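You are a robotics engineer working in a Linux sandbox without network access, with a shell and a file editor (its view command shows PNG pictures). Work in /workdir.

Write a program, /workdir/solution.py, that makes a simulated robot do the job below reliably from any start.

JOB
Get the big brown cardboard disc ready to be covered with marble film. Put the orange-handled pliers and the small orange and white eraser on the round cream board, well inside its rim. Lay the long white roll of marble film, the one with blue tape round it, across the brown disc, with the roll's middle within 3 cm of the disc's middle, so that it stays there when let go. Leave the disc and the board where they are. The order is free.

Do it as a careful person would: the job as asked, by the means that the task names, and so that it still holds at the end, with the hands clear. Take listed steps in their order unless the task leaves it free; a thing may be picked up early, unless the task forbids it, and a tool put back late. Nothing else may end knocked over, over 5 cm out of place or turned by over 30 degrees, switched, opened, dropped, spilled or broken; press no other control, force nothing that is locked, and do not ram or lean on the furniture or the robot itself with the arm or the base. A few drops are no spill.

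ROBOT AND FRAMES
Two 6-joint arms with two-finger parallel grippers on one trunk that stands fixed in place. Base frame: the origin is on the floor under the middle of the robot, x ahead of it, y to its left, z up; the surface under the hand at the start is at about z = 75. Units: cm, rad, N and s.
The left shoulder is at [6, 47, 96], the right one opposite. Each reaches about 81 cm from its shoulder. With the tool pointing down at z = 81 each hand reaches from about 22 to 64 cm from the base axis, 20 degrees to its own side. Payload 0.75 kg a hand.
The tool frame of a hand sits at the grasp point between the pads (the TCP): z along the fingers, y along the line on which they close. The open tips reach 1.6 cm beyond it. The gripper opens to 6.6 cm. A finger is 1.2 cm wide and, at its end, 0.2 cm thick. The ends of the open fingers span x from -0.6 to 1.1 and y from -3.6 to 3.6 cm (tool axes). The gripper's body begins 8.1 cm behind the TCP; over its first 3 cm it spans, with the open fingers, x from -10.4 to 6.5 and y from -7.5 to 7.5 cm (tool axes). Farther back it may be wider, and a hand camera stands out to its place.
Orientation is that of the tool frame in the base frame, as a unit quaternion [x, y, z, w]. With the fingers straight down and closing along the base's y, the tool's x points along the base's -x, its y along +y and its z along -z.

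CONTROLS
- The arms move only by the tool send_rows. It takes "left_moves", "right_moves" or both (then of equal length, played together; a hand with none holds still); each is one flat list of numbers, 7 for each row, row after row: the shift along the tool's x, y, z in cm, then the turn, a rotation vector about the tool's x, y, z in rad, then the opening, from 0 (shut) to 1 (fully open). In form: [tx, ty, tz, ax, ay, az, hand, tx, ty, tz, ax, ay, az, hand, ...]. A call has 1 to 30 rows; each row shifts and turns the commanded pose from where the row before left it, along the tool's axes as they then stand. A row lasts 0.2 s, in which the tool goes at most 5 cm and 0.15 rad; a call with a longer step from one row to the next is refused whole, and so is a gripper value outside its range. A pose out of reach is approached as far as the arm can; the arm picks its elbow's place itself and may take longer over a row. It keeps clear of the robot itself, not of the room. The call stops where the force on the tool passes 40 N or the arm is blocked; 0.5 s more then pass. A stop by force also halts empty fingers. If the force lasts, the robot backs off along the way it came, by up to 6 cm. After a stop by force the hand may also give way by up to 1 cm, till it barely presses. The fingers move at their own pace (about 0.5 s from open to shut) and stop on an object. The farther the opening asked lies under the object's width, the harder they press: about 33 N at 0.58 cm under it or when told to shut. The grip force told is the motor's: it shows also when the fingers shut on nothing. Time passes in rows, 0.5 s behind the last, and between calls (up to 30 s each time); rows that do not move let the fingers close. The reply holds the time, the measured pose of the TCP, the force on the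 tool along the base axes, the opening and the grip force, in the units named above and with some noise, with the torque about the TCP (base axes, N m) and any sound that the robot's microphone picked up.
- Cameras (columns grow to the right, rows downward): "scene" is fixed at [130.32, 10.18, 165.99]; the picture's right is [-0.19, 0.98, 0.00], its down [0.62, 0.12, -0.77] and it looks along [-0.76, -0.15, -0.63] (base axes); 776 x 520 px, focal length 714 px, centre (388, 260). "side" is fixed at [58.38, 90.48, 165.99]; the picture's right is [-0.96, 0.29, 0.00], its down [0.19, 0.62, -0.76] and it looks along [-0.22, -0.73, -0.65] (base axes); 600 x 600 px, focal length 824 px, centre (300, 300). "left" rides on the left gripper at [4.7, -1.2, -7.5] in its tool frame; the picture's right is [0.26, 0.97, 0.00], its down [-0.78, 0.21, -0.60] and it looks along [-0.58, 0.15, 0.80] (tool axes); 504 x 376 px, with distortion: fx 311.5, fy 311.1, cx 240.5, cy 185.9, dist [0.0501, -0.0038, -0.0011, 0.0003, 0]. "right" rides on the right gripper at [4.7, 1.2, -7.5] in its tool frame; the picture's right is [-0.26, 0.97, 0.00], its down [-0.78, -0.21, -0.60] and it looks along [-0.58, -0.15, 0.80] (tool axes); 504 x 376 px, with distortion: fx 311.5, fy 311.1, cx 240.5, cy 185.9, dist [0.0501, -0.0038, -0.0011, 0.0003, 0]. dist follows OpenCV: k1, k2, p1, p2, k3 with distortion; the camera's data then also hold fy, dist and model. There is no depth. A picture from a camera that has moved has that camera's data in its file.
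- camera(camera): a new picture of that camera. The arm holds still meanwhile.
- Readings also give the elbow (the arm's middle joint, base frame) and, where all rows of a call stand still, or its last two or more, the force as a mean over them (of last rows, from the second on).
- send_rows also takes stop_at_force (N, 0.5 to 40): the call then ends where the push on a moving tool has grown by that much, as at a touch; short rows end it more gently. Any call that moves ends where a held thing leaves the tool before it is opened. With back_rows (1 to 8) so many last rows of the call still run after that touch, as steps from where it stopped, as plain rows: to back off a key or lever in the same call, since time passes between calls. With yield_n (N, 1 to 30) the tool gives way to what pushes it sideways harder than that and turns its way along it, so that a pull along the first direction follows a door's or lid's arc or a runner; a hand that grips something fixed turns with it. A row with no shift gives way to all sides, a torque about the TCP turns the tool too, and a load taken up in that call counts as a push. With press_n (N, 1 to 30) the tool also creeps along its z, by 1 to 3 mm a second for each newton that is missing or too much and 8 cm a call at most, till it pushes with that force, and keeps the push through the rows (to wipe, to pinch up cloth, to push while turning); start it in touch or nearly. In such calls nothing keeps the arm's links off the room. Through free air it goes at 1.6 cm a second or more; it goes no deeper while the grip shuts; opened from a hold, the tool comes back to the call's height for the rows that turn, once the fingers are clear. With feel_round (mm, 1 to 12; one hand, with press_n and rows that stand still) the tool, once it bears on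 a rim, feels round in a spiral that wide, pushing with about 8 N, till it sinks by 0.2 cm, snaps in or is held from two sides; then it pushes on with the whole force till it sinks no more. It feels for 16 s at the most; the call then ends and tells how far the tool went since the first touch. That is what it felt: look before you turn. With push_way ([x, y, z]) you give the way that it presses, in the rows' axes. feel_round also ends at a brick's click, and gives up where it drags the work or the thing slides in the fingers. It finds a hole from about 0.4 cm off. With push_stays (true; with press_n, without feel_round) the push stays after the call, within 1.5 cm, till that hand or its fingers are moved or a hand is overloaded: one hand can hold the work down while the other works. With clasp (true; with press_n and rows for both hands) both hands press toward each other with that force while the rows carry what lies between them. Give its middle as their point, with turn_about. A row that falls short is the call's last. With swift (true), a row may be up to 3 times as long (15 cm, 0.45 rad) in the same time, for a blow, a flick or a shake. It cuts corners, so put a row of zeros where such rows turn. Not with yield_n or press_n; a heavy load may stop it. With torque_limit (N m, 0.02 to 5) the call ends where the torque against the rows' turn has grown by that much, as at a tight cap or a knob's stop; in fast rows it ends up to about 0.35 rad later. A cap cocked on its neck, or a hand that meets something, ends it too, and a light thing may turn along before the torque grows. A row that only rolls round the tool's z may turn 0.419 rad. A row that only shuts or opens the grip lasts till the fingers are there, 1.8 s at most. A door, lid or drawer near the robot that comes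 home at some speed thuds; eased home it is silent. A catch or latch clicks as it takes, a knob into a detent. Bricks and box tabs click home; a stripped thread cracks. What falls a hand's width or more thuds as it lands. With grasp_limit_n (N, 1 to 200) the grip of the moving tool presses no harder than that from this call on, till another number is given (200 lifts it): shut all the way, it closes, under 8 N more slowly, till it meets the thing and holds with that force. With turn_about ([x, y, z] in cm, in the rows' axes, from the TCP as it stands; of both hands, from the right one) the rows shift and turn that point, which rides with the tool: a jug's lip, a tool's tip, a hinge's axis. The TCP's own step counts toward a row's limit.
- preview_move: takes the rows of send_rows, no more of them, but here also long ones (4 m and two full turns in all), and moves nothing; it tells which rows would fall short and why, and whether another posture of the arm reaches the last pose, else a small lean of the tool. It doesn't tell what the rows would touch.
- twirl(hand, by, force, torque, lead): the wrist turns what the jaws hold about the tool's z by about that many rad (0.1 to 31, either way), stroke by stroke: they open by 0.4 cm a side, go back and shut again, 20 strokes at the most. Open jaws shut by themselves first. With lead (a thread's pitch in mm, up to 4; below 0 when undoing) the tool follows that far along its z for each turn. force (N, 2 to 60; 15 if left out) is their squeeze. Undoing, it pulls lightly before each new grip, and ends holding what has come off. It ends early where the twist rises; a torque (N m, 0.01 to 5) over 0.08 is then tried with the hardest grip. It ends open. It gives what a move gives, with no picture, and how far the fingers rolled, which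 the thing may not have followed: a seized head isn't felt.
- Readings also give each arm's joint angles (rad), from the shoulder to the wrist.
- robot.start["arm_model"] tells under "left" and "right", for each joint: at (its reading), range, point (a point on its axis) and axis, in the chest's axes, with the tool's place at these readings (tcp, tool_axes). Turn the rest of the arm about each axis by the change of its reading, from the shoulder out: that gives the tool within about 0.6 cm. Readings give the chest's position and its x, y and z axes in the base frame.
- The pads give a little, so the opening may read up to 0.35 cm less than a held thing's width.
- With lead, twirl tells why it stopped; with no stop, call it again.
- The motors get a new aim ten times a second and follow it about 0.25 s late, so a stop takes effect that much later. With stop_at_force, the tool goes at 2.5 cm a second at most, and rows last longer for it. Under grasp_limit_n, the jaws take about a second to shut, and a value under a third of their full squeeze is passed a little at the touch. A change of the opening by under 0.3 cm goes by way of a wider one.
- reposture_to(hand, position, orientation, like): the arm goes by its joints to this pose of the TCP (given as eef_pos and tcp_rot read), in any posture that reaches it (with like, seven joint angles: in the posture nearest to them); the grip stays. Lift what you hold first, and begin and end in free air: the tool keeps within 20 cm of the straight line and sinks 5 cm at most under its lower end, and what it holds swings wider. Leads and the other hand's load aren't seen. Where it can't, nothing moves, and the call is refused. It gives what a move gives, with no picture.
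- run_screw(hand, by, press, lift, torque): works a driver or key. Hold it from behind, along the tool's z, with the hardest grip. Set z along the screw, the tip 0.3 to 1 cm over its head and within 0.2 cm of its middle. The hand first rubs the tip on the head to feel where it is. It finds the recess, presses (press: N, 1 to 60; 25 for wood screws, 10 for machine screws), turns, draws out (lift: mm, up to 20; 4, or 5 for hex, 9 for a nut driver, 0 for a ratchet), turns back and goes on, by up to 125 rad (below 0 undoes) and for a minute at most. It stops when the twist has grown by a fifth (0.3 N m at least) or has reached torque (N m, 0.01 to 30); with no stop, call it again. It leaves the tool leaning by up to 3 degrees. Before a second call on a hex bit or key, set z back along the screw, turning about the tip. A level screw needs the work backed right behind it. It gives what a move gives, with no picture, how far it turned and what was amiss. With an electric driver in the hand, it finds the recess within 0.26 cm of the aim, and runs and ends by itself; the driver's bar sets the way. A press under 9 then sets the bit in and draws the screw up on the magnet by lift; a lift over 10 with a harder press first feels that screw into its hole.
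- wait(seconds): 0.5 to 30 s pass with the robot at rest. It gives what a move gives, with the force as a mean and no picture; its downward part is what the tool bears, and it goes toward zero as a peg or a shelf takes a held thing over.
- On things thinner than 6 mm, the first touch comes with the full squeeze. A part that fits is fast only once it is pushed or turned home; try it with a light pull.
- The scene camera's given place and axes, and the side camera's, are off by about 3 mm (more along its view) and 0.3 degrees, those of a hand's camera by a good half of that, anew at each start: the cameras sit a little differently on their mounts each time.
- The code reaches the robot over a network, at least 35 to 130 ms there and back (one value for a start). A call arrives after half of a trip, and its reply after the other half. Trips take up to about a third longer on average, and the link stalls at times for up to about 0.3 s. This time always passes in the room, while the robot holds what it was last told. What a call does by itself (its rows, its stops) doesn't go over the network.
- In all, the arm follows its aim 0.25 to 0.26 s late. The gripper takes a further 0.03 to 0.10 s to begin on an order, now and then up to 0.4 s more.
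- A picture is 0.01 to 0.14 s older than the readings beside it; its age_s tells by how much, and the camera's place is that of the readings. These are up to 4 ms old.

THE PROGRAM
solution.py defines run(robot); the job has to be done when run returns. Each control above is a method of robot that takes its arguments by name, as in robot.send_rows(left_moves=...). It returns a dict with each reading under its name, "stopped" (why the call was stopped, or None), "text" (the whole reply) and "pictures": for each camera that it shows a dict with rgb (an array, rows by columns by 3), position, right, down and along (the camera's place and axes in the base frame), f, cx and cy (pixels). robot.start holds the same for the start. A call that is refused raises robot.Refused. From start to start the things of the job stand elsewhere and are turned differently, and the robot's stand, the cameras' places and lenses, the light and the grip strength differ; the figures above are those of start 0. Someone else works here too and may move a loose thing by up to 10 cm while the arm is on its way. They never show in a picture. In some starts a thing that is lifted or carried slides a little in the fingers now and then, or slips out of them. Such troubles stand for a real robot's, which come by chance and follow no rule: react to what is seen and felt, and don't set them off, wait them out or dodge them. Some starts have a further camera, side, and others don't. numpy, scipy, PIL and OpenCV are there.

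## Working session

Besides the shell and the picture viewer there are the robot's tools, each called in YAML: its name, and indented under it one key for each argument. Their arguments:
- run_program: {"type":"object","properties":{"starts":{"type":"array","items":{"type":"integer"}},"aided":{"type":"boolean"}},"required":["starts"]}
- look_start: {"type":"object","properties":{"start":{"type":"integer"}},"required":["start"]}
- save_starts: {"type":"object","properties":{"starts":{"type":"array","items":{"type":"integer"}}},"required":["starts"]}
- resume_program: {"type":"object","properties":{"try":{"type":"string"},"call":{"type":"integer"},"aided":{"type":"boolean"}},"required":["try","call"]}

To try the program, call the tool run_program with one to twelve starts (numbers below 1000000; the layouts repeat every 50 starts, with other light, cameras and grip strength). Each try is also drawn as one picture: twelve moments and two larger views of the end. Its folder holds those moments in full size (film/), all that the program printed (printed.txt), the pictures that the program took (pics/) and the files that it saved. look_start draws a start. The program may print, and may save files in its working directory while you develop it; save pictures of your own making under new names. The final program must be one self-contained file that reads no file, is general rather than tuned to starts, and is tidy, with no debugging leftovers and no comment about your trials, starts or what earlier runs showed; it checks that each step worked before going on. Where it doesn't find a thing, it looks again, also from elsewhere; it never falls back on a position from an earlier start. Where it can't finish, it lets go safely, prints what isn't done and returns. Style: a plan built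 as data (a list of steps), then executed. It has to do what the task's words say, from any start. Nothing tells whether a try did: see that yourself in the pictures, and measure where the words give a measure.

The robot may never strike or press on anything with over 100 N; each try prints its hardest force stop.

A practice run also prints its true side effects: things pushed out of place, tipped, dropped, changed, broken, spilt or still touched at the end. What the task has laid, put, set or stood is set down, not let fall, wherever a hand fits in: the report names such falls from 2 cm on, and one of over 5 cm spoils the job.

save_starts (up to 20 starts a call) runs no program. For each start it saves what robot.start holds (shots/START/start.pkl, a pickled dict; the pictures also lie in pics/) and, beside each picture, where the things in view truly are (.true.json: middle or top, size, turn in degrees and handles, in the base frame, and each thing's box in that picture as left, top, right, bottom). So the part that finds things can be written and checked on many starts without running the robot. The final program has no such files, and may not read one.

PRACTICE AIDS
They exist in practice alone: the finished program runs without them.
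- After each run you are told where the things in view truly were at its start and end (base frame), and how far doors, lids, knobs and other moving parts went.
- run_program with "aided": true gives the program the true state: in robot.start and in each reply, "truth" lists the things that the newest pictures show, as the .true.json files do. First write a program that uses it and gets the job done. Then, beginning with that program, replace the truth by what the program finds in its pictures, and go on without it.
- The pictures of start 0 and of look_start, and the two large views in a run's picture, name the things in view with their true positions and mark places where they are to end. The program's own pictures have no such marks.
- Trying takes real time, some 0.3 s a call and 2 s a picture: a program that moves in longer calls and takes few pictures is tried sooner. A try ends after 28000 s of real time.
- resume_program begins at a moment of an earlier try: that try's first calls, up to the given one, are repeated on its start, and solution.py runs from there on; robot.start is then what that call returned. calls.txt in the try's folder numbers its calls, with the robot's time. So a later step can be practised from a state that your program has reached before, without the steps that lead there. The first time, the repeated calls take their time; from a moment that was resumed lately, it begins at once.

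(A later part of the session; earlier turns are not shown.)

run_program:
  starts: [2,3,4,6,7,8,9,10,11,13,18,22]

```text
start 2: the program ran to its end; ended at 239 s after 196 calls; force stops 0; side effects: none; picture: runs/010_start2/film.png
truly, at the start (base frame, cm): eraser middle [35.3, -15.5, 75.9], turned -90.0 degrees; cream board top [27.1, 15.5, 75.2], turned -88.0 degrees; pliers middle [30.1, -20.0, 76.0], turned -90.0 degrees; taped marble film roll middle [58.0, -4.5, 77.1], turned -90.0 degrees; brown cardboard disc top [31.0, -20.0, 75.3], turned -90.0 degrees; cream board disc middle [27.1, 13.4, 75.1], turned -88.0 degrees; pliers handle middle [32.5, -17.9, 76.0], turned to -0.0 degrees (shut 0.0, open 22.0); cardboard disc middle [31.0, -20.0, 75.2], turned -90.0 degrees; plain cardboard petal middle [45.3, 27.5, 75.1], turned -76.0 degrees; mirror piece middle [42.0, 35.9, 75.5], turned -1.0 degrees; mirror piece middle [44.9, 36.2, 75.5], turned 34.0 degrees; mirror piece middle [47.2, 35.9, 75.5], turned 29.0 degrees; mirror piece middle [42.3, 38.0, 75.5], turned -7.0 degrees; glue gun stand middle [49.3, -44.2, 76.6], turned to -0.0 degrees (shut 0.0, open 135.0); mirror piece middle [40.6, 40.1, 75.5], turned -44.0 degrees; mirror piece middle [44.2, 39.3, 75.5], turned 46.0 degrees
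truly, at the end (base frame, cm): eraser middle [31.2, 11.4, 75.7], turned -104.0 degrees; cream board top [27.1, 15.5, 75.2], turned -88.0 degrees; pliers middle [23.8, 13.5, 75.9], turned -90.0 degrees; taped marble film roll middle [30.9, -19.7, 77.4], turned -95.0 degrees; brown cardboard disc top [30.9, -19.9, 75.3], turned -90.0 degrees; pliers handle middle [26.2, 15.6, 75.8], turned to 0.0 degrees (shut 0.0, open 22.0); cream board disc middle [27.1, 13.4, 75.1], turned -88.0 degrees; cardboard disc middle [30.9, -19.9, 75.2], turned -90.0 degrees
truly, parts that move: pliers handle turns from 0 (shut) to 22 (open) degrees: -0 at the start, -0 to -0 on the way, 0 at the end; glue gun stand turns from 0 (shut) to 135 (open) degrees: -0 at the start, -0 to -0 on the way, -0 at the end; glue gun trigger turns from 0 (shut) to 16 (open) degrees: -0 at the start, -0 to -0 on the way, -0 at the end
pliers onto the cream board: right hand, from (31.3, -20.4) at 90 deg to (25.5, 12.7) at 90 deg
eraser onto the cream board: right hand, from (35.6, -14.5) at 91 deg to (32.4, 11.7) at 75 deg
film roll onto the brown disc: right hand, from (58.2, -4.6) at 90 deg to (50.0, -12.0) at 90 deg
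film roll onto the brown disc: right hand, from (49.4, -12.2) at 91 deg to (31.4, -19.8) at 84 deg
All steps are done.

start 3: the program ran to its end; ended at 317 s after 270 calls; force stops 0; side effects: none; picture: runs/010_start3/film.png
truly, at the start (base frame, cm): eraser middle [35.3, -10.5, 75.9], turned -90.0 degrees; cream board top [24.8, 17.8, 75.2], turned 93.0 degrees; pliers middle [30.1, -15.0, 76.0], turned -90.0 degrees; taped marble film roll middle [54.8, -8.2, 77.1], turned -90.0 degrees; brown cardboard disc top [31.0, -15.0, 75.3], turned -90.0 degrees; pliers handle middle [32.5, -12.9, 76.0], turned to -0.0 degrees (shut 0.0, open 22.0); cardboard disc middle [31.0, -15.0, 75.2], turned -90.0 degrees; cream board disc middle [24.8, 19.9, 75.1], turned 93.0 degrees; plain cardboard petal middle [45.4, 32.5, 75.1], turned -76.0 degrees; glue gun stand middle [49.3, -39.3, 76.6], turned to -0.0 degrees (shut 0.0, open 135.0); mirror piece middle [42.0, 40.9, 75.5], turned -1.0 degrees; mirror piece middle [44.9, 41.2, 75.5], turned 34.0 degrees; mirror piece middle [47.2, 40.9, 75.5], turned 29.0 degrees; mirror piece middle [42.3, 43.0, 75.5], turned -7.0 degrees; mirror piece middle [40.6, 45.0, 75.5], turned -44.0 degrees; mirror piece middle [44.2, 44.3, 75.5], turned 46.0 degrees
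truly, at the end (base frame, cm): eraser middle [22.3, 23.7, 75.7], turned -121.0 degrees; cream board top [25.0, 17.4, 75.2], turned 95.0 degrees; pliers middle [27.0, 18.5, 75.9], turned -118.0 degrees; taped marble film roll middle [31.0, -13.0, 77.4], turned -92.0 degrees; brown cardboard disc top [31.1, -13.3, 75.3], turned -99.0 degrees; cream board disc middle [24.8, 19.5, 75.1], turned 95.0 degrees; pliers handle middle [30.1, 19.1, 75.8], turned to 0.0 degrees (shut 0.0, open 22.0); cardboard disc middle [31.1, -13.3, 75.2], turned -99.0 degrees
truly, parts that move: pliers handle turns from 0 (shut) to 22 (open) degrees: -0 at the start, -0 to -0 on the way, 0 at the end; glue gun stand turns from 0 (shut) to 135 (open) degrees: -0 at the start, -0 to -0 on the way, -0 at the end; glue gun switch slides from 0 (shut) to 9 (open) mm: -0 at the start, -0 to -0 on the way, -0 at the end; glue gun trigger turns from 0 (shut) to 16 (open) degrees: -0 at the start, -0 to -0 on the way, -0 at the end
pliers onto the cream board: right hand, from (31.2, -14.9) at 90 deg to (34.0, 6.0) at 90 deg
pliers onto the cream board: left hand, from (34.1, 5.8) at 92 deg to (27.6, 18.2) at 60 deg
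eraser onto the cream board: left hand, from (35.5, -9.1) at 93 deg to (23.3, 24.8) at 60 deg
film roll onto the brown disc: right hand, from (55.0, -7.8) at 90 deg to (31.5, -14.4) at 88 deg
Looking again, because the right arm was stopped: stopped in row 14 (right hand): the held thing left the tool; the commanded pose is now the measured one.
film roll onto the brown disc: right hand, from (47.1, -7.3) at 90 deg to (31.3, -14.5) at 88 deg
film roll onto the brown disc: right hand, from (30.8, -14.5) at 87 deg to (31.5, -12.7) at 88 deg
All steps are done.

start 4: the program ran to its end; ended at 286 s after 238 calls; force stops 0; side effects: none; picture: runs/010_start4/film.png
truly, at the start (base frame, cm): eraser middle [35.3, -15.5, 75.9], turned -90.0 degrees; cream board top [32.7, 9.2, 75.2], turned 88.0 degrees; pliers middle [30.1, -20.0, 76.0], turned -90.0 degrees; taped marble film roll middle [62.8, -10.5, 77.1], turned -90.0 degrees; brown cardboard disc top [31.0, -20.0, 75.3], turned -90.0 degrees; cream board disc middle [32.9, 11.3, 75.1], turned 88.0 degrees; pliers handle middle [32.5, -17.9, 76.0], turned to -0.0 degrees (shut 0.0, open 22.0); cardboard disc middle [31.0, -20.0, 75.2], turned -90.0 degrees; glue gun stand middle [49.3, -44.3, 76.6], turned to -0.0 degrees (shut 0.0, open 135.0); plain cardboard petal middle [45.4, 27.5, 75.1], turned -76.0 degrees; glue gun switch middle [52.5, -52.8, 83.9], slid to -0.0 (shut 0.0, open 0.9); loaded glue stick middle [55.3, -53.7, 86.8], turned 124.0 degrees; glue gun middle [53.1, -50.4, 77.8], turned 124.0 degrees; glue gun trigger middle [53.9, -51.6, 79.4], turned to -0.0 degrees (shut 0.0, open 16.0); mirror piece middle [42.0, 35.9, 75.5], turned -1.0 degrees; mirror piece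 middle [44.9, 36.2, 75.5], turned 34.0 degrees
truly, at the end (base frame, cm): eraser middle [37.9, 10.3, 75.7], turned -93.0 degrees; cream board top [32.7, 9.2, 75.2], turned 88.0 degrees; pliers middle [29.6, 9.7, 75.9], turned -89.0 degrees; taped marble film roll middle [31.1, -19.5, 77.4], turned -74.0 degrees; brown cardboard disc top [31.1, -19.8, 75.3], turned -90.0 degrees; cardboard disc middle [31.1, -19.8, 75.2], turned -90.0 degrees; pliers handle middle [32.0, 11.8, 75.8], turned to 0.0 degrees (shut 0.0, open 22.0); cream board disc middle [32.9, 11.3, 75.1], turned 88.0 degrees
truly, parts that move: pliers handle turns from 0 (shut) to 22 (open) degrees: -0 at the start, -0 to -0 on the way, 0 at the end; glue gun stand turns from 0 (shut) to 135 (open) degrees: -0 at the start, -0 to -0 on the way, -0 at the end; glue gun switch slides from 0 (shut) to 9 (open) mm: -0 at the start, -0 to -0 on the way, -0 at the end; glue gun trigger turns from 0 (shut) to 16 (open) degrees: -0 at the start, -0 to -0 on the way, -0 at the end
pliers onto the cream board: right hand, from (30.2, -20.3) at 91 deg to (29.2, 10.3) at 90 deg
eraser onto the cream board: right hand, from (34.6, -14.4) at 90 deg to (36.8, 9.5) at 60 deg
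eraser onto the cream board: left hand, from (37.2, 8.2) at 60 deg to (37.0, 11.1) at 90 deg
film roll onto the brown disc: right hand, from (62.1, -10.4) at 90 deg to (54.0, -22.0) at 110 deg
film roll onto the brown disc: right hand, from (54.1, -21.1) at 109 deg to (30.4, -19.6) at 108 deg
All steps are done.

start 6: the program ran to its end; ended at 241 s after 194 calls; force stops 0; side effects: none; picture: runs/010_start6/film.png
truly, at the start (base frame, cm): eraser middle [35.3, -10.5, 75.9], turned -90.0 degrees; cream board top [27.9, 15.4, 75.2], turned 88.0 degrees; pliers middle [30.1, -15.0, 76.0], turned -90.0 degrees; taped marble film roll middle [57.3, 1.8, 77.1], turned -90.0 degrees; brown cardboard disc top [31.0, -15.0, 75.3], turned -90.0 degrees; glue gun stand middle [49.3, -39.2, 76.6], turned to -0.0 degrees (shut 0.0, open 135.0); cream board disc middle [28.1, 17.5, 75.1], turned 88.0 degrees; glue gun switch middle [52.5, -47.8, 83.9], slid to -0.0 (shut 0.0, open 0.9); loaded glue stick middle [55.3, -48.7, 86.8], turned 124.0 degrees; pliers handle middle [32.5, -12.9, 76.0], turned to -0.0 degrees (shut 0.0, open 22.0); glue gun middle [53.1, -45.4, 77.8], turned 124.0 degrees; cardboard disc middle [31.0, -15.0, 75.2], turned -90.0 degrees; plain cardboard petal middle [45.3, 32.5, 75.1], turned -76.0 degrees; glue gun trigger middle [53.9, -46.6, 79.4], turned to -0.0 degrees (shut 0.0, open 16.0); mirror piece middle [42.0, 40.9, 75.5], turned -1.0 degrees; mirror piece middle [44.9, 41.2, 75.5], turned 34.0 degrees
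truly, at the end (base frame, cm): eraser middle [23.3, 20.7, 75.7], turned -137.0 degrees; cream board top [27.9, 15.4, 75.2], turned 88.0 degrees; pliers middle [28.3, 14.8, 75.9], turned -118.0 degrees; taped marble film roll middle [30.5, -14.2, 77.4], turned -100.0 degrees; brown cardboard disc top [30.3, -14.7, 75.3], turned -89.0 degrees; cream board disc middle [28.1, 17.5, 75.1], turned 88.0 degrees; pliers handle middle [31.4, 15.5, 75.8], turned to 0.0 degrees (shut 0.0, open 22.0); cardboard disc middle [30.3, -14.7, 75.2], turned -89.0 degrees
truly, parts that move: glue gun stand turns from 0 (shut) to 135 (open) degrees: -0 at the start, -0 to -0 on the way, -0 at the end; glue gun switch slides from 0 (shut) to 9 (open) mm: -0 at the start, -0 to -0 on the way, -0 at the end; pliers handle turns from 0 (shut) to 22 (open) degrees: -0 at the start, -0 to -0 on the way, 0 at the end; glue gun trigger turns from 0 (shut) to 16 (open) degrees: -0 at the start, -0 to -0 on the way, -0 at the end
pliers onto the cream board: right hand, from (31.1, -14.9) at 90 deg to (29.9, 14.8) at 60 deg
eraser onto the cream board: left hand, from (35.5, -9.1) at 93 deg to (24.7, 21.9) at 45 deg
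film roll onto the brown disc: left hand, from (57.4, 2.2) at 90 deg to (50.0, -6.0) at 90 deg
film roll onto the brown disc: right hand, from (49.4, -6.6) at 90 deg to (30.5, -14.2) at 80 deg
All steps are done.

start 7: the program ran to its end; ended at 774 s after 510 calls; force stops 5, the hardest at 53 N; side effects: glue gun was pushed out of place; gun switch was changed; picture: runs/010_start7/film.png
truly, at the start (base frame, cm): eraser middle [35.3, -10.5, 75.9], turned -90.0 degrees; cream board top [32.9, 18.7, 75.3], turned -179.0 degrees; pliers middle [30.1, -15.0, 76.0], turned -90.0 degrees; taped marble film roll middle [57.8, 3.6, 77.1], turned -90.0 degrees; brown cardboard disc top [31.0, -15.0, 75.3], turned -90.0 degrees; cream board disc middle [30.8, 18.8, 75.2], turned -179.0 degrees; pliers handle middle [32.5, -12.9, 76.0], turned to -0.0 degrees (shut 0.0, open 22.0); cardboard disc middle [31.0, -15.0, 75.2], turned -90.0 degrees; plain cardboard petal middle [45.4, 32.5, 75.1], turned -76.0 degrees; mirror piece middle [42.0, 40.9, 75.5], turned -1.0 degrees; mirror piece middle [44.9, 41.2, 75.5], turned 34.0 degrees; mirror piece middle [47.2, 40.9, 75.5], turned 29.0 degrees; mirror piece middle [42.3, 43.0, 75.5], turned -7.0 degrees; glue gun stand middle [49.3, -39.3, 76.6], turned to -0.0 degrees (shut 0.0, open 135.0); plain cardboard petal middle [59.4, 32.8, 75.1], turned -98.0 degrees; mirror piece middle [40.6, 45.0, 75.5], turned -44.0 degrees
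truly, at the end (base frame, cm): eraser middle [30.0, 17.0, 75.8], turned -104.0 degrees; cream board top [32.8, 18.8, 75.3], turned -180.0 degrees; pliers middle [31.3, 17.5, 77.2], turned -102.0 degrees; taped marble film roll middle [30.2, -13.6, 77.4], turned -77.0 degrees; brown cardboard disc top [30.0, -14.7, 75.3], turned -89.0 degrees; cream board disc middle [30.7, 18.8, 75.2], turned -180.0 degrees; cardboard disc middle [30.0, -14.6, 75.2], turned -89.0 degrees; pliers handle middle [34.0, 19.0, 76.4], turned to 0.0 degrees (shut 0.0, open 22.0)
truly, parts that move: pliers handle turns from 0 (shut) to 22 (open) degrees: -0 at the start, -0 to -0 on the way, 0 at the end; glue gun stand turns from 0 (shut) to 135 (open) degrees: -0 at the start, -0 to -0 on the way, 0 at the end; glue gun trigger turns from 0 (shut) to 16 (open) degrees: -0 at the start, -0 to -0 on the way, -0 at the end; socket switch turns from 0 (shut) to 16 (open) degrees: 0 at the start, 0 to 0 on the way, 0 at the end; glue gun switch slides from 0 (shut) to 9 (open) mm: -0 at the start, -0 to -0 on the way, 0 at the end; desk lamp switch turns from 0 (shut) to 16 (open) degrees: -0 at the start, -0 to -0 on the way, -0 at the end
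62.0) at -63 deg to (25.1, 20.2) at 255 deg
Looking again, because the eraser is no longer where it was seen.
eraser onto the cream board: right hand, from (52.8, -48.6) at 59 deg to (40.0, 0.0) at 119 deg
Looking again, because the eraser is no longer where it was seen.
eraser onto the cream board: right hand, from (52.9, -48.7) at 35 deg to (42.0, 2.0) at 95 deg
Looking again, because the eraser is no longer where it was seen.
eraser onto the cream board: right hand, from (52.9, -48.7) at 37 deg to (42.0, 0.0) at 97 deg
Looking again, because the eraser is no longer where it was seen.
eraser onto the cream board: right hand, from (52.9, -48.5) at 58 deg to (40.0, 0.0) at 118 deg
Looking again, because the eraser is no longer where it was seen.
eraser onto the cream board: right hand, from (52.8, -48.4) at 58 deg to (42.0, -2.0) at 118 deg
Looking again, because the eraser is no longer where it was seen.
eraser onto the cream board: right hand, from (52.9, -48.5) at 56 deg to (44.0, -6.0) at 116 deg
Looking again, because the right arm was stopped: stopped in row 2 (right hand): the force on the tool passed its limit at 53 N (the readings are from after the stop); the commanded pose is now the measured one.
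eraser onto the cream board: right hand, from (52.8, -48.4) at 53 deg to (40.0, -8.0) at 113 deg
Looking again, because the right arm was stopped: stopped in row 6 (right hand): the force on the tool passed its limit at 40 N (the readings are from after the stop); the commanded pose is now the measured one.
eraser onto the cream board: right hand, from (47.6, -49.6) at -14 deg to (36.0, -4.0) at -34 deg
Looking again, because the right arm was stopped: stopped in row 1 (right hand): the force on the tool passed its limit at 40 N (the readings are from after the stop); the commanded pose is now the measured one.
eraser onto the cream board: right hand, from (48.0, -49.4) at -8 deg to (36.0, 8.0) at 52 deg
Looking again, because the right arm was stopped: stopped in row 1 (right hand): the force on the tool passed its limit at 40 N (the readings are from after the stop); the commanded pose is now the measured one.
eraser onto the cream board: right hand, from (47.7, -49.3) at -6 deg to (34.0, 6.0) at 14 deg
Looking again, because the right arm was stopped: stopped in row 1 (right hand): the force on the tool passed its limit at 45 N (the readings are from after the stop); the commanded pose is now the measured one.
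Not done: eraser onto the cream board.

start 8: the program ran to its end; ended at 248 s after 202 calls; force stops 0; side effects: none; picture: runs/010_start8/film.png
truly, at the start (base frame, cm): eraser middle [35.3, -5.5, 75.9], turned -90.0 degrees; cream board top [27.5, 22.1, 75.2], turned 94.0 degrees; pliers middle [30.1, -10.0, 76.0], turned -90.0 degrees; taped marble film roll middle [61.9, 9.3, 77.1], turned -90.0 degrees; brown cardboard disc top [31.0, -10.0, 75.3], turned -90.0 degrees; pliers handle middle [32.5, -7.9, 76.0], turned to -0.0 degrees (shut 0.0, open 22.0); cardboard disc middle [31.0, -10.0, 75.2], turned -90.0 degrees; cream board disc middle [27.4, 24.2, 75.1], turned 94.0 degrees; glue gun stand middle [49.3, -34.3, 76.6], turned to -0.0 degrees (shut 0.0, open 135.0); plain cardboard petal middle [45.4, 37.5, 75.1], turned -76.0 degrees; glue gun switch middle [52.5, -42.8, 83.9], slid to -0.0 (shut 0.0, open 0.9); glue gun middle [53.1, -40.4, 77.8], turned 124.0 degrees; loaded glue stick middle [55.3, -43.7, 86.8], turned 124.0 degrees; glue gun trigger middle [53.9, -41.6, 79.4], turned to -0.0 degrees (shut 0.0, open 16.0); mirror piece middle [42.0, 45.9, 75.5], turned -1.0 degrees; mirror piece middle [44.9, 46.2, 75.5], turned 34.0 degrees
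truly, at the end (base frame, cm): eraser middle [24.4, 18.6, 75.7], turned -61.0 degrees; cream board top [27.5, 22.1, 75.2], turned 94.0 degrees; pliers middle [27.5, 24.9, 75.9], turned -75.0 degrees; taped marble film roll middle [31.4, -9.7, 77.4], turned -95.0 degrees; brown cardboard disc top [31.1, -10.1, 75.3], turned -90.0 degrees; cream board disc middle [27.4, 24.2, 75.1], turned 94.0 degrees; pliers handle middle [29.3, 27.5, 75.8], turned to 0.0 degrees (shut 0.0, open 22.0); cardboard disc middle [31.1, -10.1, 75.2], turned -90.0 degrees
truly, parts that move: pliers handle turns from 0 (shut) to 22 (open) degrees: -0 at the start, -0 to -0 on the way, 0 at the end; glue gun stand turns from 0 (shut) to 135 (open) degrees: -0 at the start, -0 to -0 on the way, -0 at the end; glue gun switch slides from 0 (shut) to 9 (open) mm: -0 at the start, -0 to -0 on the way, -0 at the end; glue gun trigger turns from 0 (shut) to 16 (open) degrees: -0 at the start, -0 to -0 on the way, -0 at the end
pliers onto the cream board: left hand, from (30.9, -10.5) at 91 deg to (28.9, 25.4) at 105 deg
eraser onto the cream board: left hand, from (35.3, -4.6) at 90 deg to (24.2, 20.0) at 120 deg
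film roll onto the brown disc: left hand, from (62.0, 9.2) at 90 deg to (50.0, 6.0) at 90 deg
film roll onto the brown disc: left hand, from (50.2, 6.2) at 91 deg to (31.2, -10.0) at 84 deg
All steps are done.

start 9: the program ran to its end; ended at 227 s after 174 calls; force stops 0; side effects: none; picture: runs/010_start9/film.png
truly, at the start (base frame, cm): eraser middle [35.3, -10.5, 75.9], turned -90.0 degrees; cream board top [27.2, 20.3, 75.2], turned -95.0 degrees; pliers middle [30.1, -15.0, 76.0], turned -90.0 degrees; taped marble film roll middle [53.6, -9.1, 77.1], turned -90.0 degrees; brown cardboard disc top [31.0, -15.0, 75.3], turned -90.0 degrees; cream board disc middle [26.9, 18.2, 75.1], turned -95.0 degrees; pliers handle middle [32.5, -12.9, 76.0], turned to -0.0 degrees (shut 0.0, open 22.0); cardboard disc middle [31.0, -15.0, 75.2], turned -90.0 degrees; plain cardboard petal middle [45.4, 32.5, 75.1], turned -76.0 degrees; mirror piece middle [42.0, 40.9, 75.5], turned -1.0 degrees; mirror piece middle [42.3, 43.0, 75.5], turned -7.0 degrees; glue gun stand middle [49.3, -39.3, 76.6], turned to -0.0 degrees (shut 0.0, open 135.0); mirror piece middle [40.6, 45.0, 75.5], turned -44.0 degrees; mirror piece middle [44.2, 44.3, 75.5], turned 46.0 degrees; plain cardboard petal middle [59.4, 32.8, 75.1], turned -98.0 degrees; mirror tray middle [44.0, 46.2, 75.9], turned -87.0 degrees
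truly, at the end (base frame, cm): eraser middle [23.9, 20.5, 75.7], turned -136.0 degrees; cream board top [27.2, 20.3, 75.2], turned -95.0 degrees; pliers middle [28.9, 15.9, 75.9], turned -121.0 degrees; taped marble film roll middle [30.9, -14.5, 77.4], turned -95.0 degrees; brown cardboard disc top [31.1, -15.0, 75.3], turned -90.0 degrees; cream board disc middle [26.9, 18.2, 75.1], turned -95.0 degrees; cardboard disc middle [31.1, -14.9, 75.2], turned -90.0 degrees; pliers handle middle [32.1, 16.5, 75.8], turned to 0.0 degrees (shut 0.0, open 22.0)
truly, parts that move: pliers handle turns from 0 (shut) to 22 (open) degrees: -0 at the start, -0 to -0 on the way, 0 at the end; glue gun stand turns from 0 (shut) to 135 (open) degrees: -0 at the start, -0 to -0 on the way, -0 at the end; glue gun trigger turns from 0 (shut) to 16 (open) degrees: -0 at the start, -0 to -0 on the way, -0 at the end
pliers onto the cream board: right hand, from (31.2, -14.5) at 90 deg to (25.2, 16.2) at 90 deg
Looking again, because the right arm was stopped: stopped in row 8 (right hand): the held thing left the tool; the commanded pose is now the measured one.
pliers onto the cream board: right hand, from (30.5, -14.4) at 88 deg to (29.7, 15.6) at 60 deg
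eraser onto the cream board: left hand, from (35.5, -8.7) at 91 deg to (25.0, 22.0) at 45 deg
film roll onto the brown disc: right hand, from (53.8, -8.6) at 89 deg to (31.4, -14.1) at 84 deg
All steps are done.

start 10: the program ran to its end; ended at 1078 s after 829 calls; force stops 0; side effects: eraser tipped; picture: runs/010_start10/film.png
truly, at the start (base frame, cm): eraser middle [35.3, -15.5, 75.9], turned -90.0 degrees; cream board top [25.0, 13.8, 75.2], turned -83.0 degrees; pliers middle [30.1, -20.0, 76.0], turned -90.0 degrees; taped marble film roll middle [62.3, -7.9, 77.1], turned -90.0 degrees; brown cardboard disc top [31.0, -20.0, 75.3], turned -90.0 degrees; cream board disc middle [25.2, 11.7, 75.1], turned -83.0 degrees; pliers handle middle [32.5, -17.9, 76.0], turned to -0.0 degrees (shut 0.0, open 22.0); cardboard disc middle [31.0, -20.0, 75.2], turned -90.0 degrees; plain cardboard petal middle [45.4, 27.5, 75.1], turned -76.0 degrees; mirror piece middle [42.0, 35.9, 75.5], turned -1.0 degrees; mirror piece middle [44.9, 36.2, 75.5], turned 34.0 degrees; glue gun stand middle [49.3, -44.3, 76.6], turned to -0.0 degrees (shut 0.0, open 135.0); mirror piece middle [47.2, 35.9, 75.5], turned 29.0 degrees; mirror piece middle [42.3, 38.0, 75.5], turned -7.0 degrees; mirror piece middle [40.6, 40.0, 75.5], turned -44.0 degrees; mirror piece middle [44.2, 39.3, 75.5], turned 46.0 degrees
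truly, at the end (base frame, cm): eraser middle [32.6, 22.8, 76.3], turned 19.0 degrees; cream board top [25.2, 13.6, 75.2], turned -83.0 degrees; pliers middle [26.0, 22.8, 75.9], turned 6.0 degrees; taped marble film roll middle [30.8, -19.8, 77.4], turned -106.0 degrees; brown cardboard disc top [30.2, -20.2, 75.3], turned -90.0 degrees; pliers handle middle [23.7, 25.0, 75.8], turned to 0.0 degrees (shut 0.0, open 22.0); cream board disc middle [25.4, 11.5, 75.1], turned -83.0 degrees; cardboard disc middle [30.2, -20.1, 75.2], turned -90.0 degrees
truly, parts that move: pliers handle turns from 0 (shut) to 22 (open) degrees: -0 at the start, -0 to 14.8 on the way, 0 at the end; glue gun stand turns from 0 (shut) to 135 (open) degrees: -0 at the start, -0 to -0 on the way, -0 at the end; glue gun trigger turns from 0 (shut) to 16 (open) degrees: -0 at the start, -0 to -0 on the way, -0 at the end; glue gun switch slides from 0 (shut) to 9 (open) mm: -0 at the start, -0 to -0 on the way, -0 at the end
deg
pliers onto the cream board: left hand, from (31.6, 11.2) at 96 deg to (24.3, 10.0) at 90 deg
eraser onto the cream board: no grip reaches it at (23.2, 11.1) at 91 deg
pliers onto the cream board: right hand, from (30.7, 10.0) at 97 deg to (20.3, 7.9) at 150 deg
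pliers onto the cream board: left hand, from (25.6, 6.2) at 128 deg to (28.8, 12.7) at 120 deg
Looking again, because the pliers is no longer where it was seen.
pliers onto the cream board: left hand, from (25.6, 6.2) at 128 deg to (28.8, 12.7) at 120 deg
pliers onto the cream board: left hand, from (29.4, 12.2) at 124 deg to (20.9, 7.3) at 165 deg
pliers onto the cream board: left hand, from (27.4, 8.4) at 171 deg to (21.4, 15.0) at 210 deg
Looking again, because a finger met something beside the pliers.
eraser onto the cream board: no grip reaches it at (25.7, 9.0) at 174 deg
eraser onto the cream board: no grip reaches it at (29.9, 8.0) at 160 deg
Looking again, because no hand reaches the eraser.
eraser onto the cream board: no grip reaches it at (29.9, 8.0) at 159 deg
Looking again, because no hand reaches the eraser.
film roll onto the brown disc: right hand, from (62.6, -8.0) at 90 deg to (50.0, -14.0) at 90 deg
film roll onto the brown disc: right hand, from (49.8, -13.9) at 91 deg to (30.7, -20.1) at 72 deg
eraser onto the cream board: no grip reaches it at (29.8, 8.0) at 160 deg
Looking again, because no hand reaches the eraser.
pliers onto the cream board: left hand, from (27.8, 8.0) at 165 deg to (21.7, 15.1) at 180 deg
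pliers onto the cream board: left hand, from (26.7, 16.5) at 182 deg to (22.2, 9.4) at 180 deg
Looking again, because a finger met something beside the pliers.
pliers onto the cream board: left hand, from (26.6, 17.4) at 184 deg to (23.8, 7.5) at 285 deg
Looking again, because the fingers missed the pliers.
eraser onto the cream board: no grip reaches it at (29.6, 21.5) at 21 deg
Looking again, because no hand reaches the eraser.
pliers onto the cream board: left hand, from (26.5, 22.5) at 180 deg to (19.5, 6.7) at 180 deg
Looking again, because a finger met something beside the pliers.
pliers onto the cream board: left hand, from (25.5, 15.7) at 164 deg to (20.0, 6.9) at 180 deg
Looking again, because the pliers is no longer where it was seen.
eraser onto the cream board: left hand, from (30.0, 22.7) at 15 deg to (23.4, 8.6) at 315 deg
Looking again, because the fingers missed the eraser.
Not done: pliers onto the cream board.
Not done: eraser onto the cream board.

start 11: the program ran to its end; ended at 326 s after 272 calls; force stops 0; side effects: none; picture: runs/010_start11/film.png
truly, at the start (base frame, cm): eraser middle [40.3, -5.5, 75.9], turned -90.0 degrees; cream board top [30.6, 23.1, 75.2], turned -180.0 degrees; pliers middle [35.1, -10.0, 76.0], turned -90.0 degrees; taped marble film roll middle [59.5, 4.8, 77.1], turned -90.0 degrees; brown cardboard disc top [36.0, -10.0, 75.3], turned -90.0 degrees; pliers handle middle [37.5, -7.9, 76.0], turned to -0.0 degrees (shut 0.0, open 22.0); cardboard disc middle [36.0, -10.0, 75.2], turned -90.0 degrees; cream board disc middle [28.5, 23.2, 75.1], turned -180.0 degrees; plain cardboard petal middle [50.4, 37.5, 75.1], turned -76.0 degrees; mirror piece middle [47.0, 45.9, 75.5],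 turned -1.0 degrees; mirror piece middle [49.9, 46.2, 75.5], turned 34.0 degrees; mirror piece middle [47.3, 48.0, 75.5], turned -7.0 degrees; glue gun stand middle [54.3, -34.3, 76.6], turned to -0.0 degrees (shut 0.0, open 135.0); mirror piece middle [52.2, 45.9, 75.5], turned 29.0 degrees; mirror piece middle [45.6, 50.0, 75.5], turned -44.0 degrees; mirror piece middle [49.2, 49.3, 75.5], turned 46.0 degrees
truly, at the end (base frame, cm): eraser middle [24.1, 25.2, 75.7], turned -120.0 degrees; cream board top [30.6, 23.1, 75.2], turned -180.0 degrees; pliers middle [29.8, 22.6, 75.9], turned -121.0 degrees; taped marble film roll middle [34.8, -10.5, 77.4], turned -80.0 degrees; brown cardboard disc top [34.7, -10.3, 75.3], turned -91.0 degrees; cream board disc middle [28.5, 23.1, 75.1], turned -180.0 degrees; pliers handle middle [32.9, 23.1, 75.8], turned to 0.0 degrees (shut 0.0, open 22.0); cardboard disc middle [34.7, -10.2, 75.2], turned -91.0 degrees
truly, parts that move: pliers handle turns from 0 (shut) to 22 (open) degrees: -0 at the start, -0 to -0 on the way, 0 at the end; glue gun stand turns from 0 (shut) to 135 (open) degrees: -0 at the start, -0 to -0 on the way, -0 at the end; glue gun switch slides from 0 (shut) to 9 (open) mm: -0 at the start, -0 to -0 on the way, -0 at the end; glue gun trigger turns from 0 (shut) to 16 (open) degrees: -0 at the start, -0 to -0 on the way, -0 at the end
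pliers onto the cream board: right hand, from (35.9, -10.1) at 91 deg to (34.0, 6.0) at 71 deg
Looking again, because the right arm was stopped: stopped in row 8 (right hand): the held thing left the tool; the commanded pose is now the measured one.
pliers onto the cream board: right hand, from (36.0, -10.3) at 89 deg to (34.0, 4.0) at 69 deg
pliers onto the cream board: left hand, from (34.2, 4.1) at 66 deg to (30.4, 22.5) at 60 deg
eraser onto the cream board: left hand, from (40.1, -4.3) at 89 deg to (24.3, 26.2) at 60 deg
film roll onto the brown disc: left hand, from (59.6, 5.1) at 90 deg to (52.0, 4.0) at 100 deg
film roll onto the brown disc: left hand, from (52.0, 3.9) at 100 deg to (35.2, -9.9) at 100 deg
All steps are done.

start 13: the program ran to its end; ended at 239 s after 195 calls; force stops 0; side effects: glue gun was pushed out of place; picture: runs/010_start13/film.png
truly, at the start (base frame, cm): eraser middle [35.3, -15.5, 75.9], turned -90.0 degrees; cream board top [32.8, 12.4, 75.3], turned 1.0 degrees; pliers middle [30.1, -20.0, 76.0], turned -90.0 degrees; taped marble film roll middle [59.4, -15.4, 77.1], turned -90.0 degrees; brown cardboard disc top [31.0, -20.0, 75.3], turned -90.0 degrees; cream board disc middle [34.9, 12.3, 75.2], turned 1.0 degrees; glue gun stand middle [49.3, -44.2, 76.6], turned to -0.0 degrees (shut 0.0, open 135.0); loaded glue stick middle [55.3, -53.7, 86.8], turned 124.0 degrees; glue gun middle [53.1, -50.4, 77.8], turned 124.0 degrees; pliers handle middle [32.5, -17.9, 76.0], turned to -0.0 degrees (shut 0.0, open 22.0); cardboard disc middle [31.0, -20.0, 75.2], turned -90.0 degrees; glue gun trigger middle [53.9, -51.6, 79.4], turned to -0.0 degrees (shut 0.0, open 16.0); plain cardboard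 petal middle [45.3, 27.5, 75.1], turned -76.0 degrees; mirror piece middle [42.0, 35.9, 75.5], turned -1.0 degrees; mirror piece middle [44.9, 36.2, 75.5], turned 34.0 degrees; mirror piece middle [47.2, 35.9, 75.5], turned 29.0 degrees
truly, at the end (base frame, cm): eraser middle [38.8, 8.9, 75.9], turned -105.0 degrees; cream board top [32.8, 12.4, 75.3], turned 1.0 degrees; pliers middle [31.0, 11.3, 76.0], turned -90.0 degrees; taped marble film roll middle [31.4, -19.1, 77.4], turned -108.0 degrees; brown cardboard disc top [30.9, -19.8, 75.3], turned -90.0 degrees; cardboard disc middle [30.9, -19.7, 75.2], turned -90.0 degrees; pliers handle middle [33.5, 13.3, 76.0], turned to 0.0 degrees (shut 0.0, open 22.0); cream board disc middle [34.9, 12.4, 75.2], turned 1.0 degrees
truly, parts that move: glue gun stand turns from 0 (shut) to 135 (open) degrees: -0 at the start, -0 to -0 on the way, 0 at the end; pliers handle turns from 0 (shut) to 22 (open) degrees: -0 at the start, -0 to -0 on the way, 0 at the end; glue gun trigger turns from 0 (shut) to 16 (open) degrees: -0 at the start, -0 to -0 on the way, -0 at the end
pliers onto the cream board: right hand, from (30.8, -20.0) at 90 deg to (31.9, 11.8) at 90 deg
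eraser onto the cream board: right hand, from (35.3, -13.9) at 93 deg to (38.8, 9.6) at 75 deg
film roll onto the brown disc: right hand, from (59.4, -14.9) at 90 deg to (54.0, -24.0) at 110 deg
film roll onto the brown disc: right hand, from (54.6, -24.0) at 110 deg to (30.9, -19.1) at 72 deg
All steps are done.

start 18: the program ran to its end; ended at 358 s after 288 calls; force stops 0; side effects: none; picture: runs/010_start18/film.png
truly, at the start (base frame, cm): eraser middle [40.3, -10.5, 75.9], turned -90.0 degrees; cream board top [38.2, 19.4, 75.3], turned -89.0 degrees; pliers middle [35.1, -15.0, 76.0], turned -90.0 degrees; taped marble film roll middle [61.6, 4.4, 77.1], turned -90.0 degrees; brown cardboard disc top [36.0, -15.0, 75.3], turned -90.0 degrees; pliers handle middle [37.5, -12.9, 76.0], turned to -0.0 degrees (shut 0.0, open 22.0); cardboard disc middle [36.0, -15.0, 75.2], turned -90.0 degrees; cream board disc middle [38.1, 17.3, 75.2], turned -89.0 degrees; plain cardboard petal middle [50.3, 32.5, 75.1], turned -76.0 degrees; mirror piece middle [47.0, 40.9, 75.5], turned -1.0 degrees; mirror piece middle [49.9, 41.2, 75.5], turned 34.0 degrees; mirror piece middle [47.3, 43.0, 75.5], turned -7.0 degrees; mirror piece middle [52.2, 40.9, 75.5], turned 29.0 degrees; glue gun stand middle [54.3, -39.2, 76.6], turned to -0.0 degrees (shut 0.0, open 135.0); mirror piece middle [45.6, 45.1, 75.5], turned -44.0 degrees; mirror piece middle [49.2, 44.3, 75.5], turned 46.0 degrees
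truly, at the end (base frame, cm): eraser middle [42.9, 14.4, 75.9], turned -105.0 degrees; cream board top [38.1, 19.6, 75.3], turned -89.0 degrees; pliers middle [36.1, 17.6, 76.0], turned -105.0 degrees; taped marble film roll middle [35.3, -15.3, 77.4], turned -107.0 degrees; brown cardboard disc top [35.2, -15.6, 75.3], turned -89.0 degrees; cardboard disc middle [35.2, -15.6, 75.2], turned -89.0 degrees; pliers handle middle [39.0, 18.9, 76.0], turned to 0.0 degrees (shut 0.0, open 22.0); cream board disc middle [38.1, 17.5, 75.2], turned -89.0 degrees
truly, parts that move: pliers handle turns from 0 (shut) to 22 (open) degrees: -0 at the start, -0 to -0 on the way, 0 at the end; glue gun stand turns from 0 (shut) to 135 (open) degrees: -0 at the start, -0 to -0 on the way, -0 at the end; glue gun switch slides from 0 (shut) to 9 (open) mm: -0 at the start, -0 to -0 on the way, -0 at the end; glue gun trigger turns from 0 (shut) to 16 (open) degrees: -0 at the start, -0 to -0 on the way, -0 at the end
pliers onto the cream board: right hand, from (35.0, -15.2) at 90 deg to (34.0, 2.0) at 70 deg
pliers onto the cream board: left hand, from (34.1, 2.5) at 71 deg to (35.9, 18.0) at 75 deg
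eraser onto the cream board: right hand, from (40.1, -9.0) at 94 deg to (38.0, -4.0) at 134 deg
eraser onto the cream board: left hand, from (37.5, -4.0) at 128 deg to (42.3, 16.1) at 75 deg
film roll onto the brown disc: left hand, from (60.8, 4.5) at 90 deg to (54.0, -8.0) at 80 deg
film roll onto the brown disc: right hand, from (54.6, -8.4) at 80 deg to (34.2, -15.3) at 72 deg
All steps are done.

start 22: the program ran to its end; ended at 294 s after 244 calls; force stops 0; side effects: none; picture: runs/010_start22/film.png
truly, at the start (base frame, cm): eraser middle [35.2, -14.7, 75.9], turned -135.0 degrees; cream board top [50.7, 12.0, 75.2], turned 138.0 degrees; pliers middle [28.4, -14.2, 76.0], turned -135.0 degrees; taped marble film roll middle [61.7, -26.0, 77.1], turned -135.0 degrees; brown cardboard disc top [29.0, -14.8, 75.3], turned -135.0 degrees; pliers handle middle [31.5, -14.5, 76.0], turned to -0.0 degrees (shut 0.0, open 22.0); cardboard disc middle [29.0, -14.8, 75.2], turned -135.0 degrees; glue gun stand middle [24.8, -44.9, 76.6], turned to -0.0 degrees (shut 0.0, open 135.0); cream board disc middle [49.2, 13.4, 75.1], turned 138.0 degrees; glue gun middle [23.1, -51.9, 77.8], turned 79.0 degrees; loaded glue stick middle [22.4, -55.9, 86.8], turned 79.0 degrees; glue gun trigger middle [22.8, -53.4, 79.4], turned to -0.0 degrees (shut 0.0, open 16.0)
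truly, at the end (base frame, cm): eraser middle [54.4, 12.4, 75.7], turned -90.0 degrees; cream board top [50.7, 11.9, 75.2], turned 137.0 degrees; pliers middle [46.1, 13.1, 75.9], turned -91.0 degrees; taped marble film roll middle [29.2, -15.7, 77.4], turned -80.0 degrees; brown cardboard disc top [29.0, -15.1, 75.3], turned -135.0 degrees; cardboard disc middle [29.0, -15.1, 75.2], turned -135.0 degrees; glue gun stand middle [24.8, -44.9, 76.6], turned to -0.0 degrees (shut 0.0, open 135.0); loaded glue stick middle [22.4, -55.9, 86.8], turned 79.0 degrees; glue gun middle [23.1, -51.9, 77.8], turned 79.0 degrees; glue gun trigger middle [22.8, -53.4, 79.4], turned to -0.0 degrees (shut 0.0, open 16.0)
truly, parts that move: pliers handle turns from 0 (shut) to 22 (open) degrees: -0 at the start, -0 to -0 on the way, 0 at the end; glue gun stand turns from 0 (shut) to 135 (open) degrees: -0 at the start, -0 to -0 on the way, -0 at the end; glue gun trigger turns from 0 (shut) to 16 (open) degrees: -0 at the start, -0 to -0 on the way, -0 at the end
pliers onto the cream board: right hand, from (29.2, -15.7) at 46 deg to (36.0, 0.0) at 86 deg
pliers onto the cream board: left hand, from (36.6, -0.2) at 89 deg to (47.4, 12.7) at 90 deg
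eraser onto the cream board: right hand, from (36.3, -14.5) at 47 deg to (36.0, -8.0) at 107 deg
eraser onto the cream board: left hand, from (36.1, -8.0) at 105 deg to (54.7, 12.7) at 90 deg
film roll onto the brown disc: right hand, from (62.2, -26.6) at 45 deg to (29.8, -15.7) at 100 deg
All steps are done.
```

```bash
cd /workdir; grep -E "HOLD|plan|##|survey|touch|carried|recheck|NO FIX" runs/010_start7/log.txt | head -50 | cut -c1-230
```

```text
survey pliers (30.8, -14.6) at 91 deg m0.96 | eraser (34.9, -8.9) at 90 deg m0.91 | film ro (57.4, 4.0) at 90 deg m0.83 | brown d (30.7, -14.1) at 0 deg m0.94 | cream b (30.3, 18.9) at 1 deg m0.60
plan right along -0.2 flip 0 lean 18 bank 0 lift 3.2 (30.8, -14.6) at 91 deg (32.4, -4.3) at 91 deg (34.0, 6.0) at 91 deg
## pliers onto the cream board: right hand, from (30.8, -14.6) at 91 deg to (34.0, 6.0) at 91 deg
  recheck pliers (30.7, -14.4) at 90 deg [-0.01  0.21] -1.0 m0.97
  recheck pliers (30.7, -14.3) at 90 deg [-0.06  0.08] 0.3 m0.96
  touch -0.05
  HOLD pliers shut n 12698 shift [0 0] best 1.00 kept 1.00 gap 5.93
  HOLD pliers moved n 12698 shift [-60  -5] best 0.73 kept 0.24 gap 6.03
## Looking again, because the right arm was stopped: stopped in row 3 (right hand): the held thing left the tool; the commanded pose is now the measured one.
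survey pliers (30.9, -14.8) at 93 deg m0.96 | eraser (34.9, -8.8) at 90 deg m0.90 | film ro (57.6, 4.0) at 90 deg m0.82 | brown d (30.7, -14.0) at 0 deg m0.94 | cream b (30.3, 19.0) at 2 deg m0.59
plan right along -0.2 flip 0 lean 25 bank 0 lift 3.2 (30.9, -14.8) at 93 deg (33.5, -2.4) at 83 deg (36.0, 10.0) at 73 deg
## pliers onto the cream board: right hand, from (30.9, -14.8) at 93 deg to (36.0, 10.0) at 73 deg
  recheck pliers (30.9, -14.5) at 92 deg [0.01 0.24] -0.5 m0.97
  recheck pliers (30.9, -14.4) at 93 deg [-0.05  0.16] 0.5 m0.97
  touch 0.04
  HOLD pliers shut n 12690 shift [0 0] best 1.00 kept 1.00 gap 5.95
## Looking again, because the right arm was stopped: stopped in row 8 (right hand): the held thing left the tool; the commanded pose is now the measured one.
survey pliers (30.8, -14.8) at 94 deg m0.96 | eraser (35.0, -8.7) at 90 deg m0.90 | film ro (57.6, 4.0) at 90 deg m0.82 | brown d (30.7, -14.1) at -1 deg m0.93 | cream b (30.3, 18.9) at 1 deg m0.60
## eraser onto the cream board: no grip reaches it at (35.0, -8.7) at 90 deg
## Looking again, because no hand reaches the eraser.
survey pliers (30.8, -14.9) at 94 deg m0.96 | eraser (35.0, -8.7) at 90 deg m0.91 | film ro (57.5, 4.1) at 90 deg m0.83 | brown d (30.8, -14.0) at -1 deg m0.94 | cream b (30.3, 18.9) at 1 deg m0.60
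## eraser onto the cream board: no grip reaches it at (35.0, -8.7) at 90 deg
## Looking again, because no hand reaches the eraser.
survey pliers (30.8, -14.9) at 94 deg m0.96 | eraser (35.0, -8.8) at 89 deg m0.91 | film ro (57.6, 4.0) at 90 deg m0.82 | brown d (30.7, -14.1) at -0 deg m0.94 | cream b (30.2, 18.9) at 2 deg m0.59
plan right along -0.2 flip 0 lean 18 bank 0 lift 3.2 (30.8, -14.9) at 94 deg (33.4, -4.4) at 84 deg (36.0, 6.0) at 74 deg
## pliers onto the cream board: right hand, from (30.8, -14.9) at 94 deg to (36.0, 6.0) at 74 deg
  recheck pliers (30.9, -14.6) at 93 deg [0.09 0.25] -0.8 m0.97
  recheck pliers (30.7, -14.4) at 93 deg [-0.14  0.23] 0.6 m0.96
  touch -0.02
  HOLD pliers shut n 12939 shift [0 0] best 1.00 kept 1.00 gap 5.94
## Looking again, because the right arm was stopped: stopped in row 9 (right hand): the held thing left the tool; the commanded pose is now the measured one.
survey pliers (30.5, -15.3) at 93 deg m0.95 | eraser (35.0, -8.6) at 89 deg m0.91 | film ro (57.6, 4.0) at 90 deg m0.82 | brown d (30.9, -13.9) at 1 deg m0.94 | cream b (30.2, 18.9) at 2 deg m0.59
plan right along -0.2 flip 0 lean 25 bank 0 lift 3.2 (30.5, -15.3) at 93 deg (33.2, -2.6) at 83 deg (36.0, 10.0) at 73 deg
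## pliers onto the cream board: right hand, from (30.5, -15.3) at 93 deg to (36.0, 10.0) at 73 deg
  recheck pliers (30.5, -14.9) at 93 deg [0.02 0.35] -0.3 m0.98
  recheck pliers (30.4, -14.8) at 93 deg [-0.11  0.16] 0.1 m0.97
  touch 0.01
  HOLD pliers shut n 11304 shift [0 0] best 1.00 kept 1.00 gap 5.93
  HOLD pliers moved n 11304 shift [0 0] best 1.00 kept 1.00 gap 5.93
  HOLD pliers moved n 11304 shift [0 0] best 1.01 kept 1.01 gap 5.93
  HOLD pliers moved n 11304 shift [0 0] best 1.00 kept 1.00 gap 5.93
  carried err [ 0.09 -0.23 -0.4 ] [-12.8 -23.8   0.5] 5.93
  touch -0.03
survey pliers (36.0, 9.0) at 74 deg m0.96 | eraser (35.0, -8.6) at 90 deg m0.96 | film ro (57.6, 4.0) at 90 deg m0.82 | brown d (30.8, -13.9) at 0 deg m0.95 | cream b (30.3, 18.5) at 3 deg m0.56
plan left along -0.2 flip 0 lean 0 bank 0 lift 1.9 (36.0, 9.0) at 74 deg (32.5, 14.0) at 74 deg (29.0, 19.0) at 75 deg
## pliers onto the cream board: left hand, from (36.0, 9.0) at 74 deg to (29.0, 19.0) at 75 deg
  recheck pliers (36.0, 9.2) at 72 deg [-0.02  0.18] -1.7 m0.97
  recheck pliers (36.1, 9.3) at 72 deg [0.03 0.08] 0.4 m0.98
  touch -0.09
  HOLD pliers shut n 18973 shift [0 0] best 1.00 kept 1.00 gap 5.93
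```

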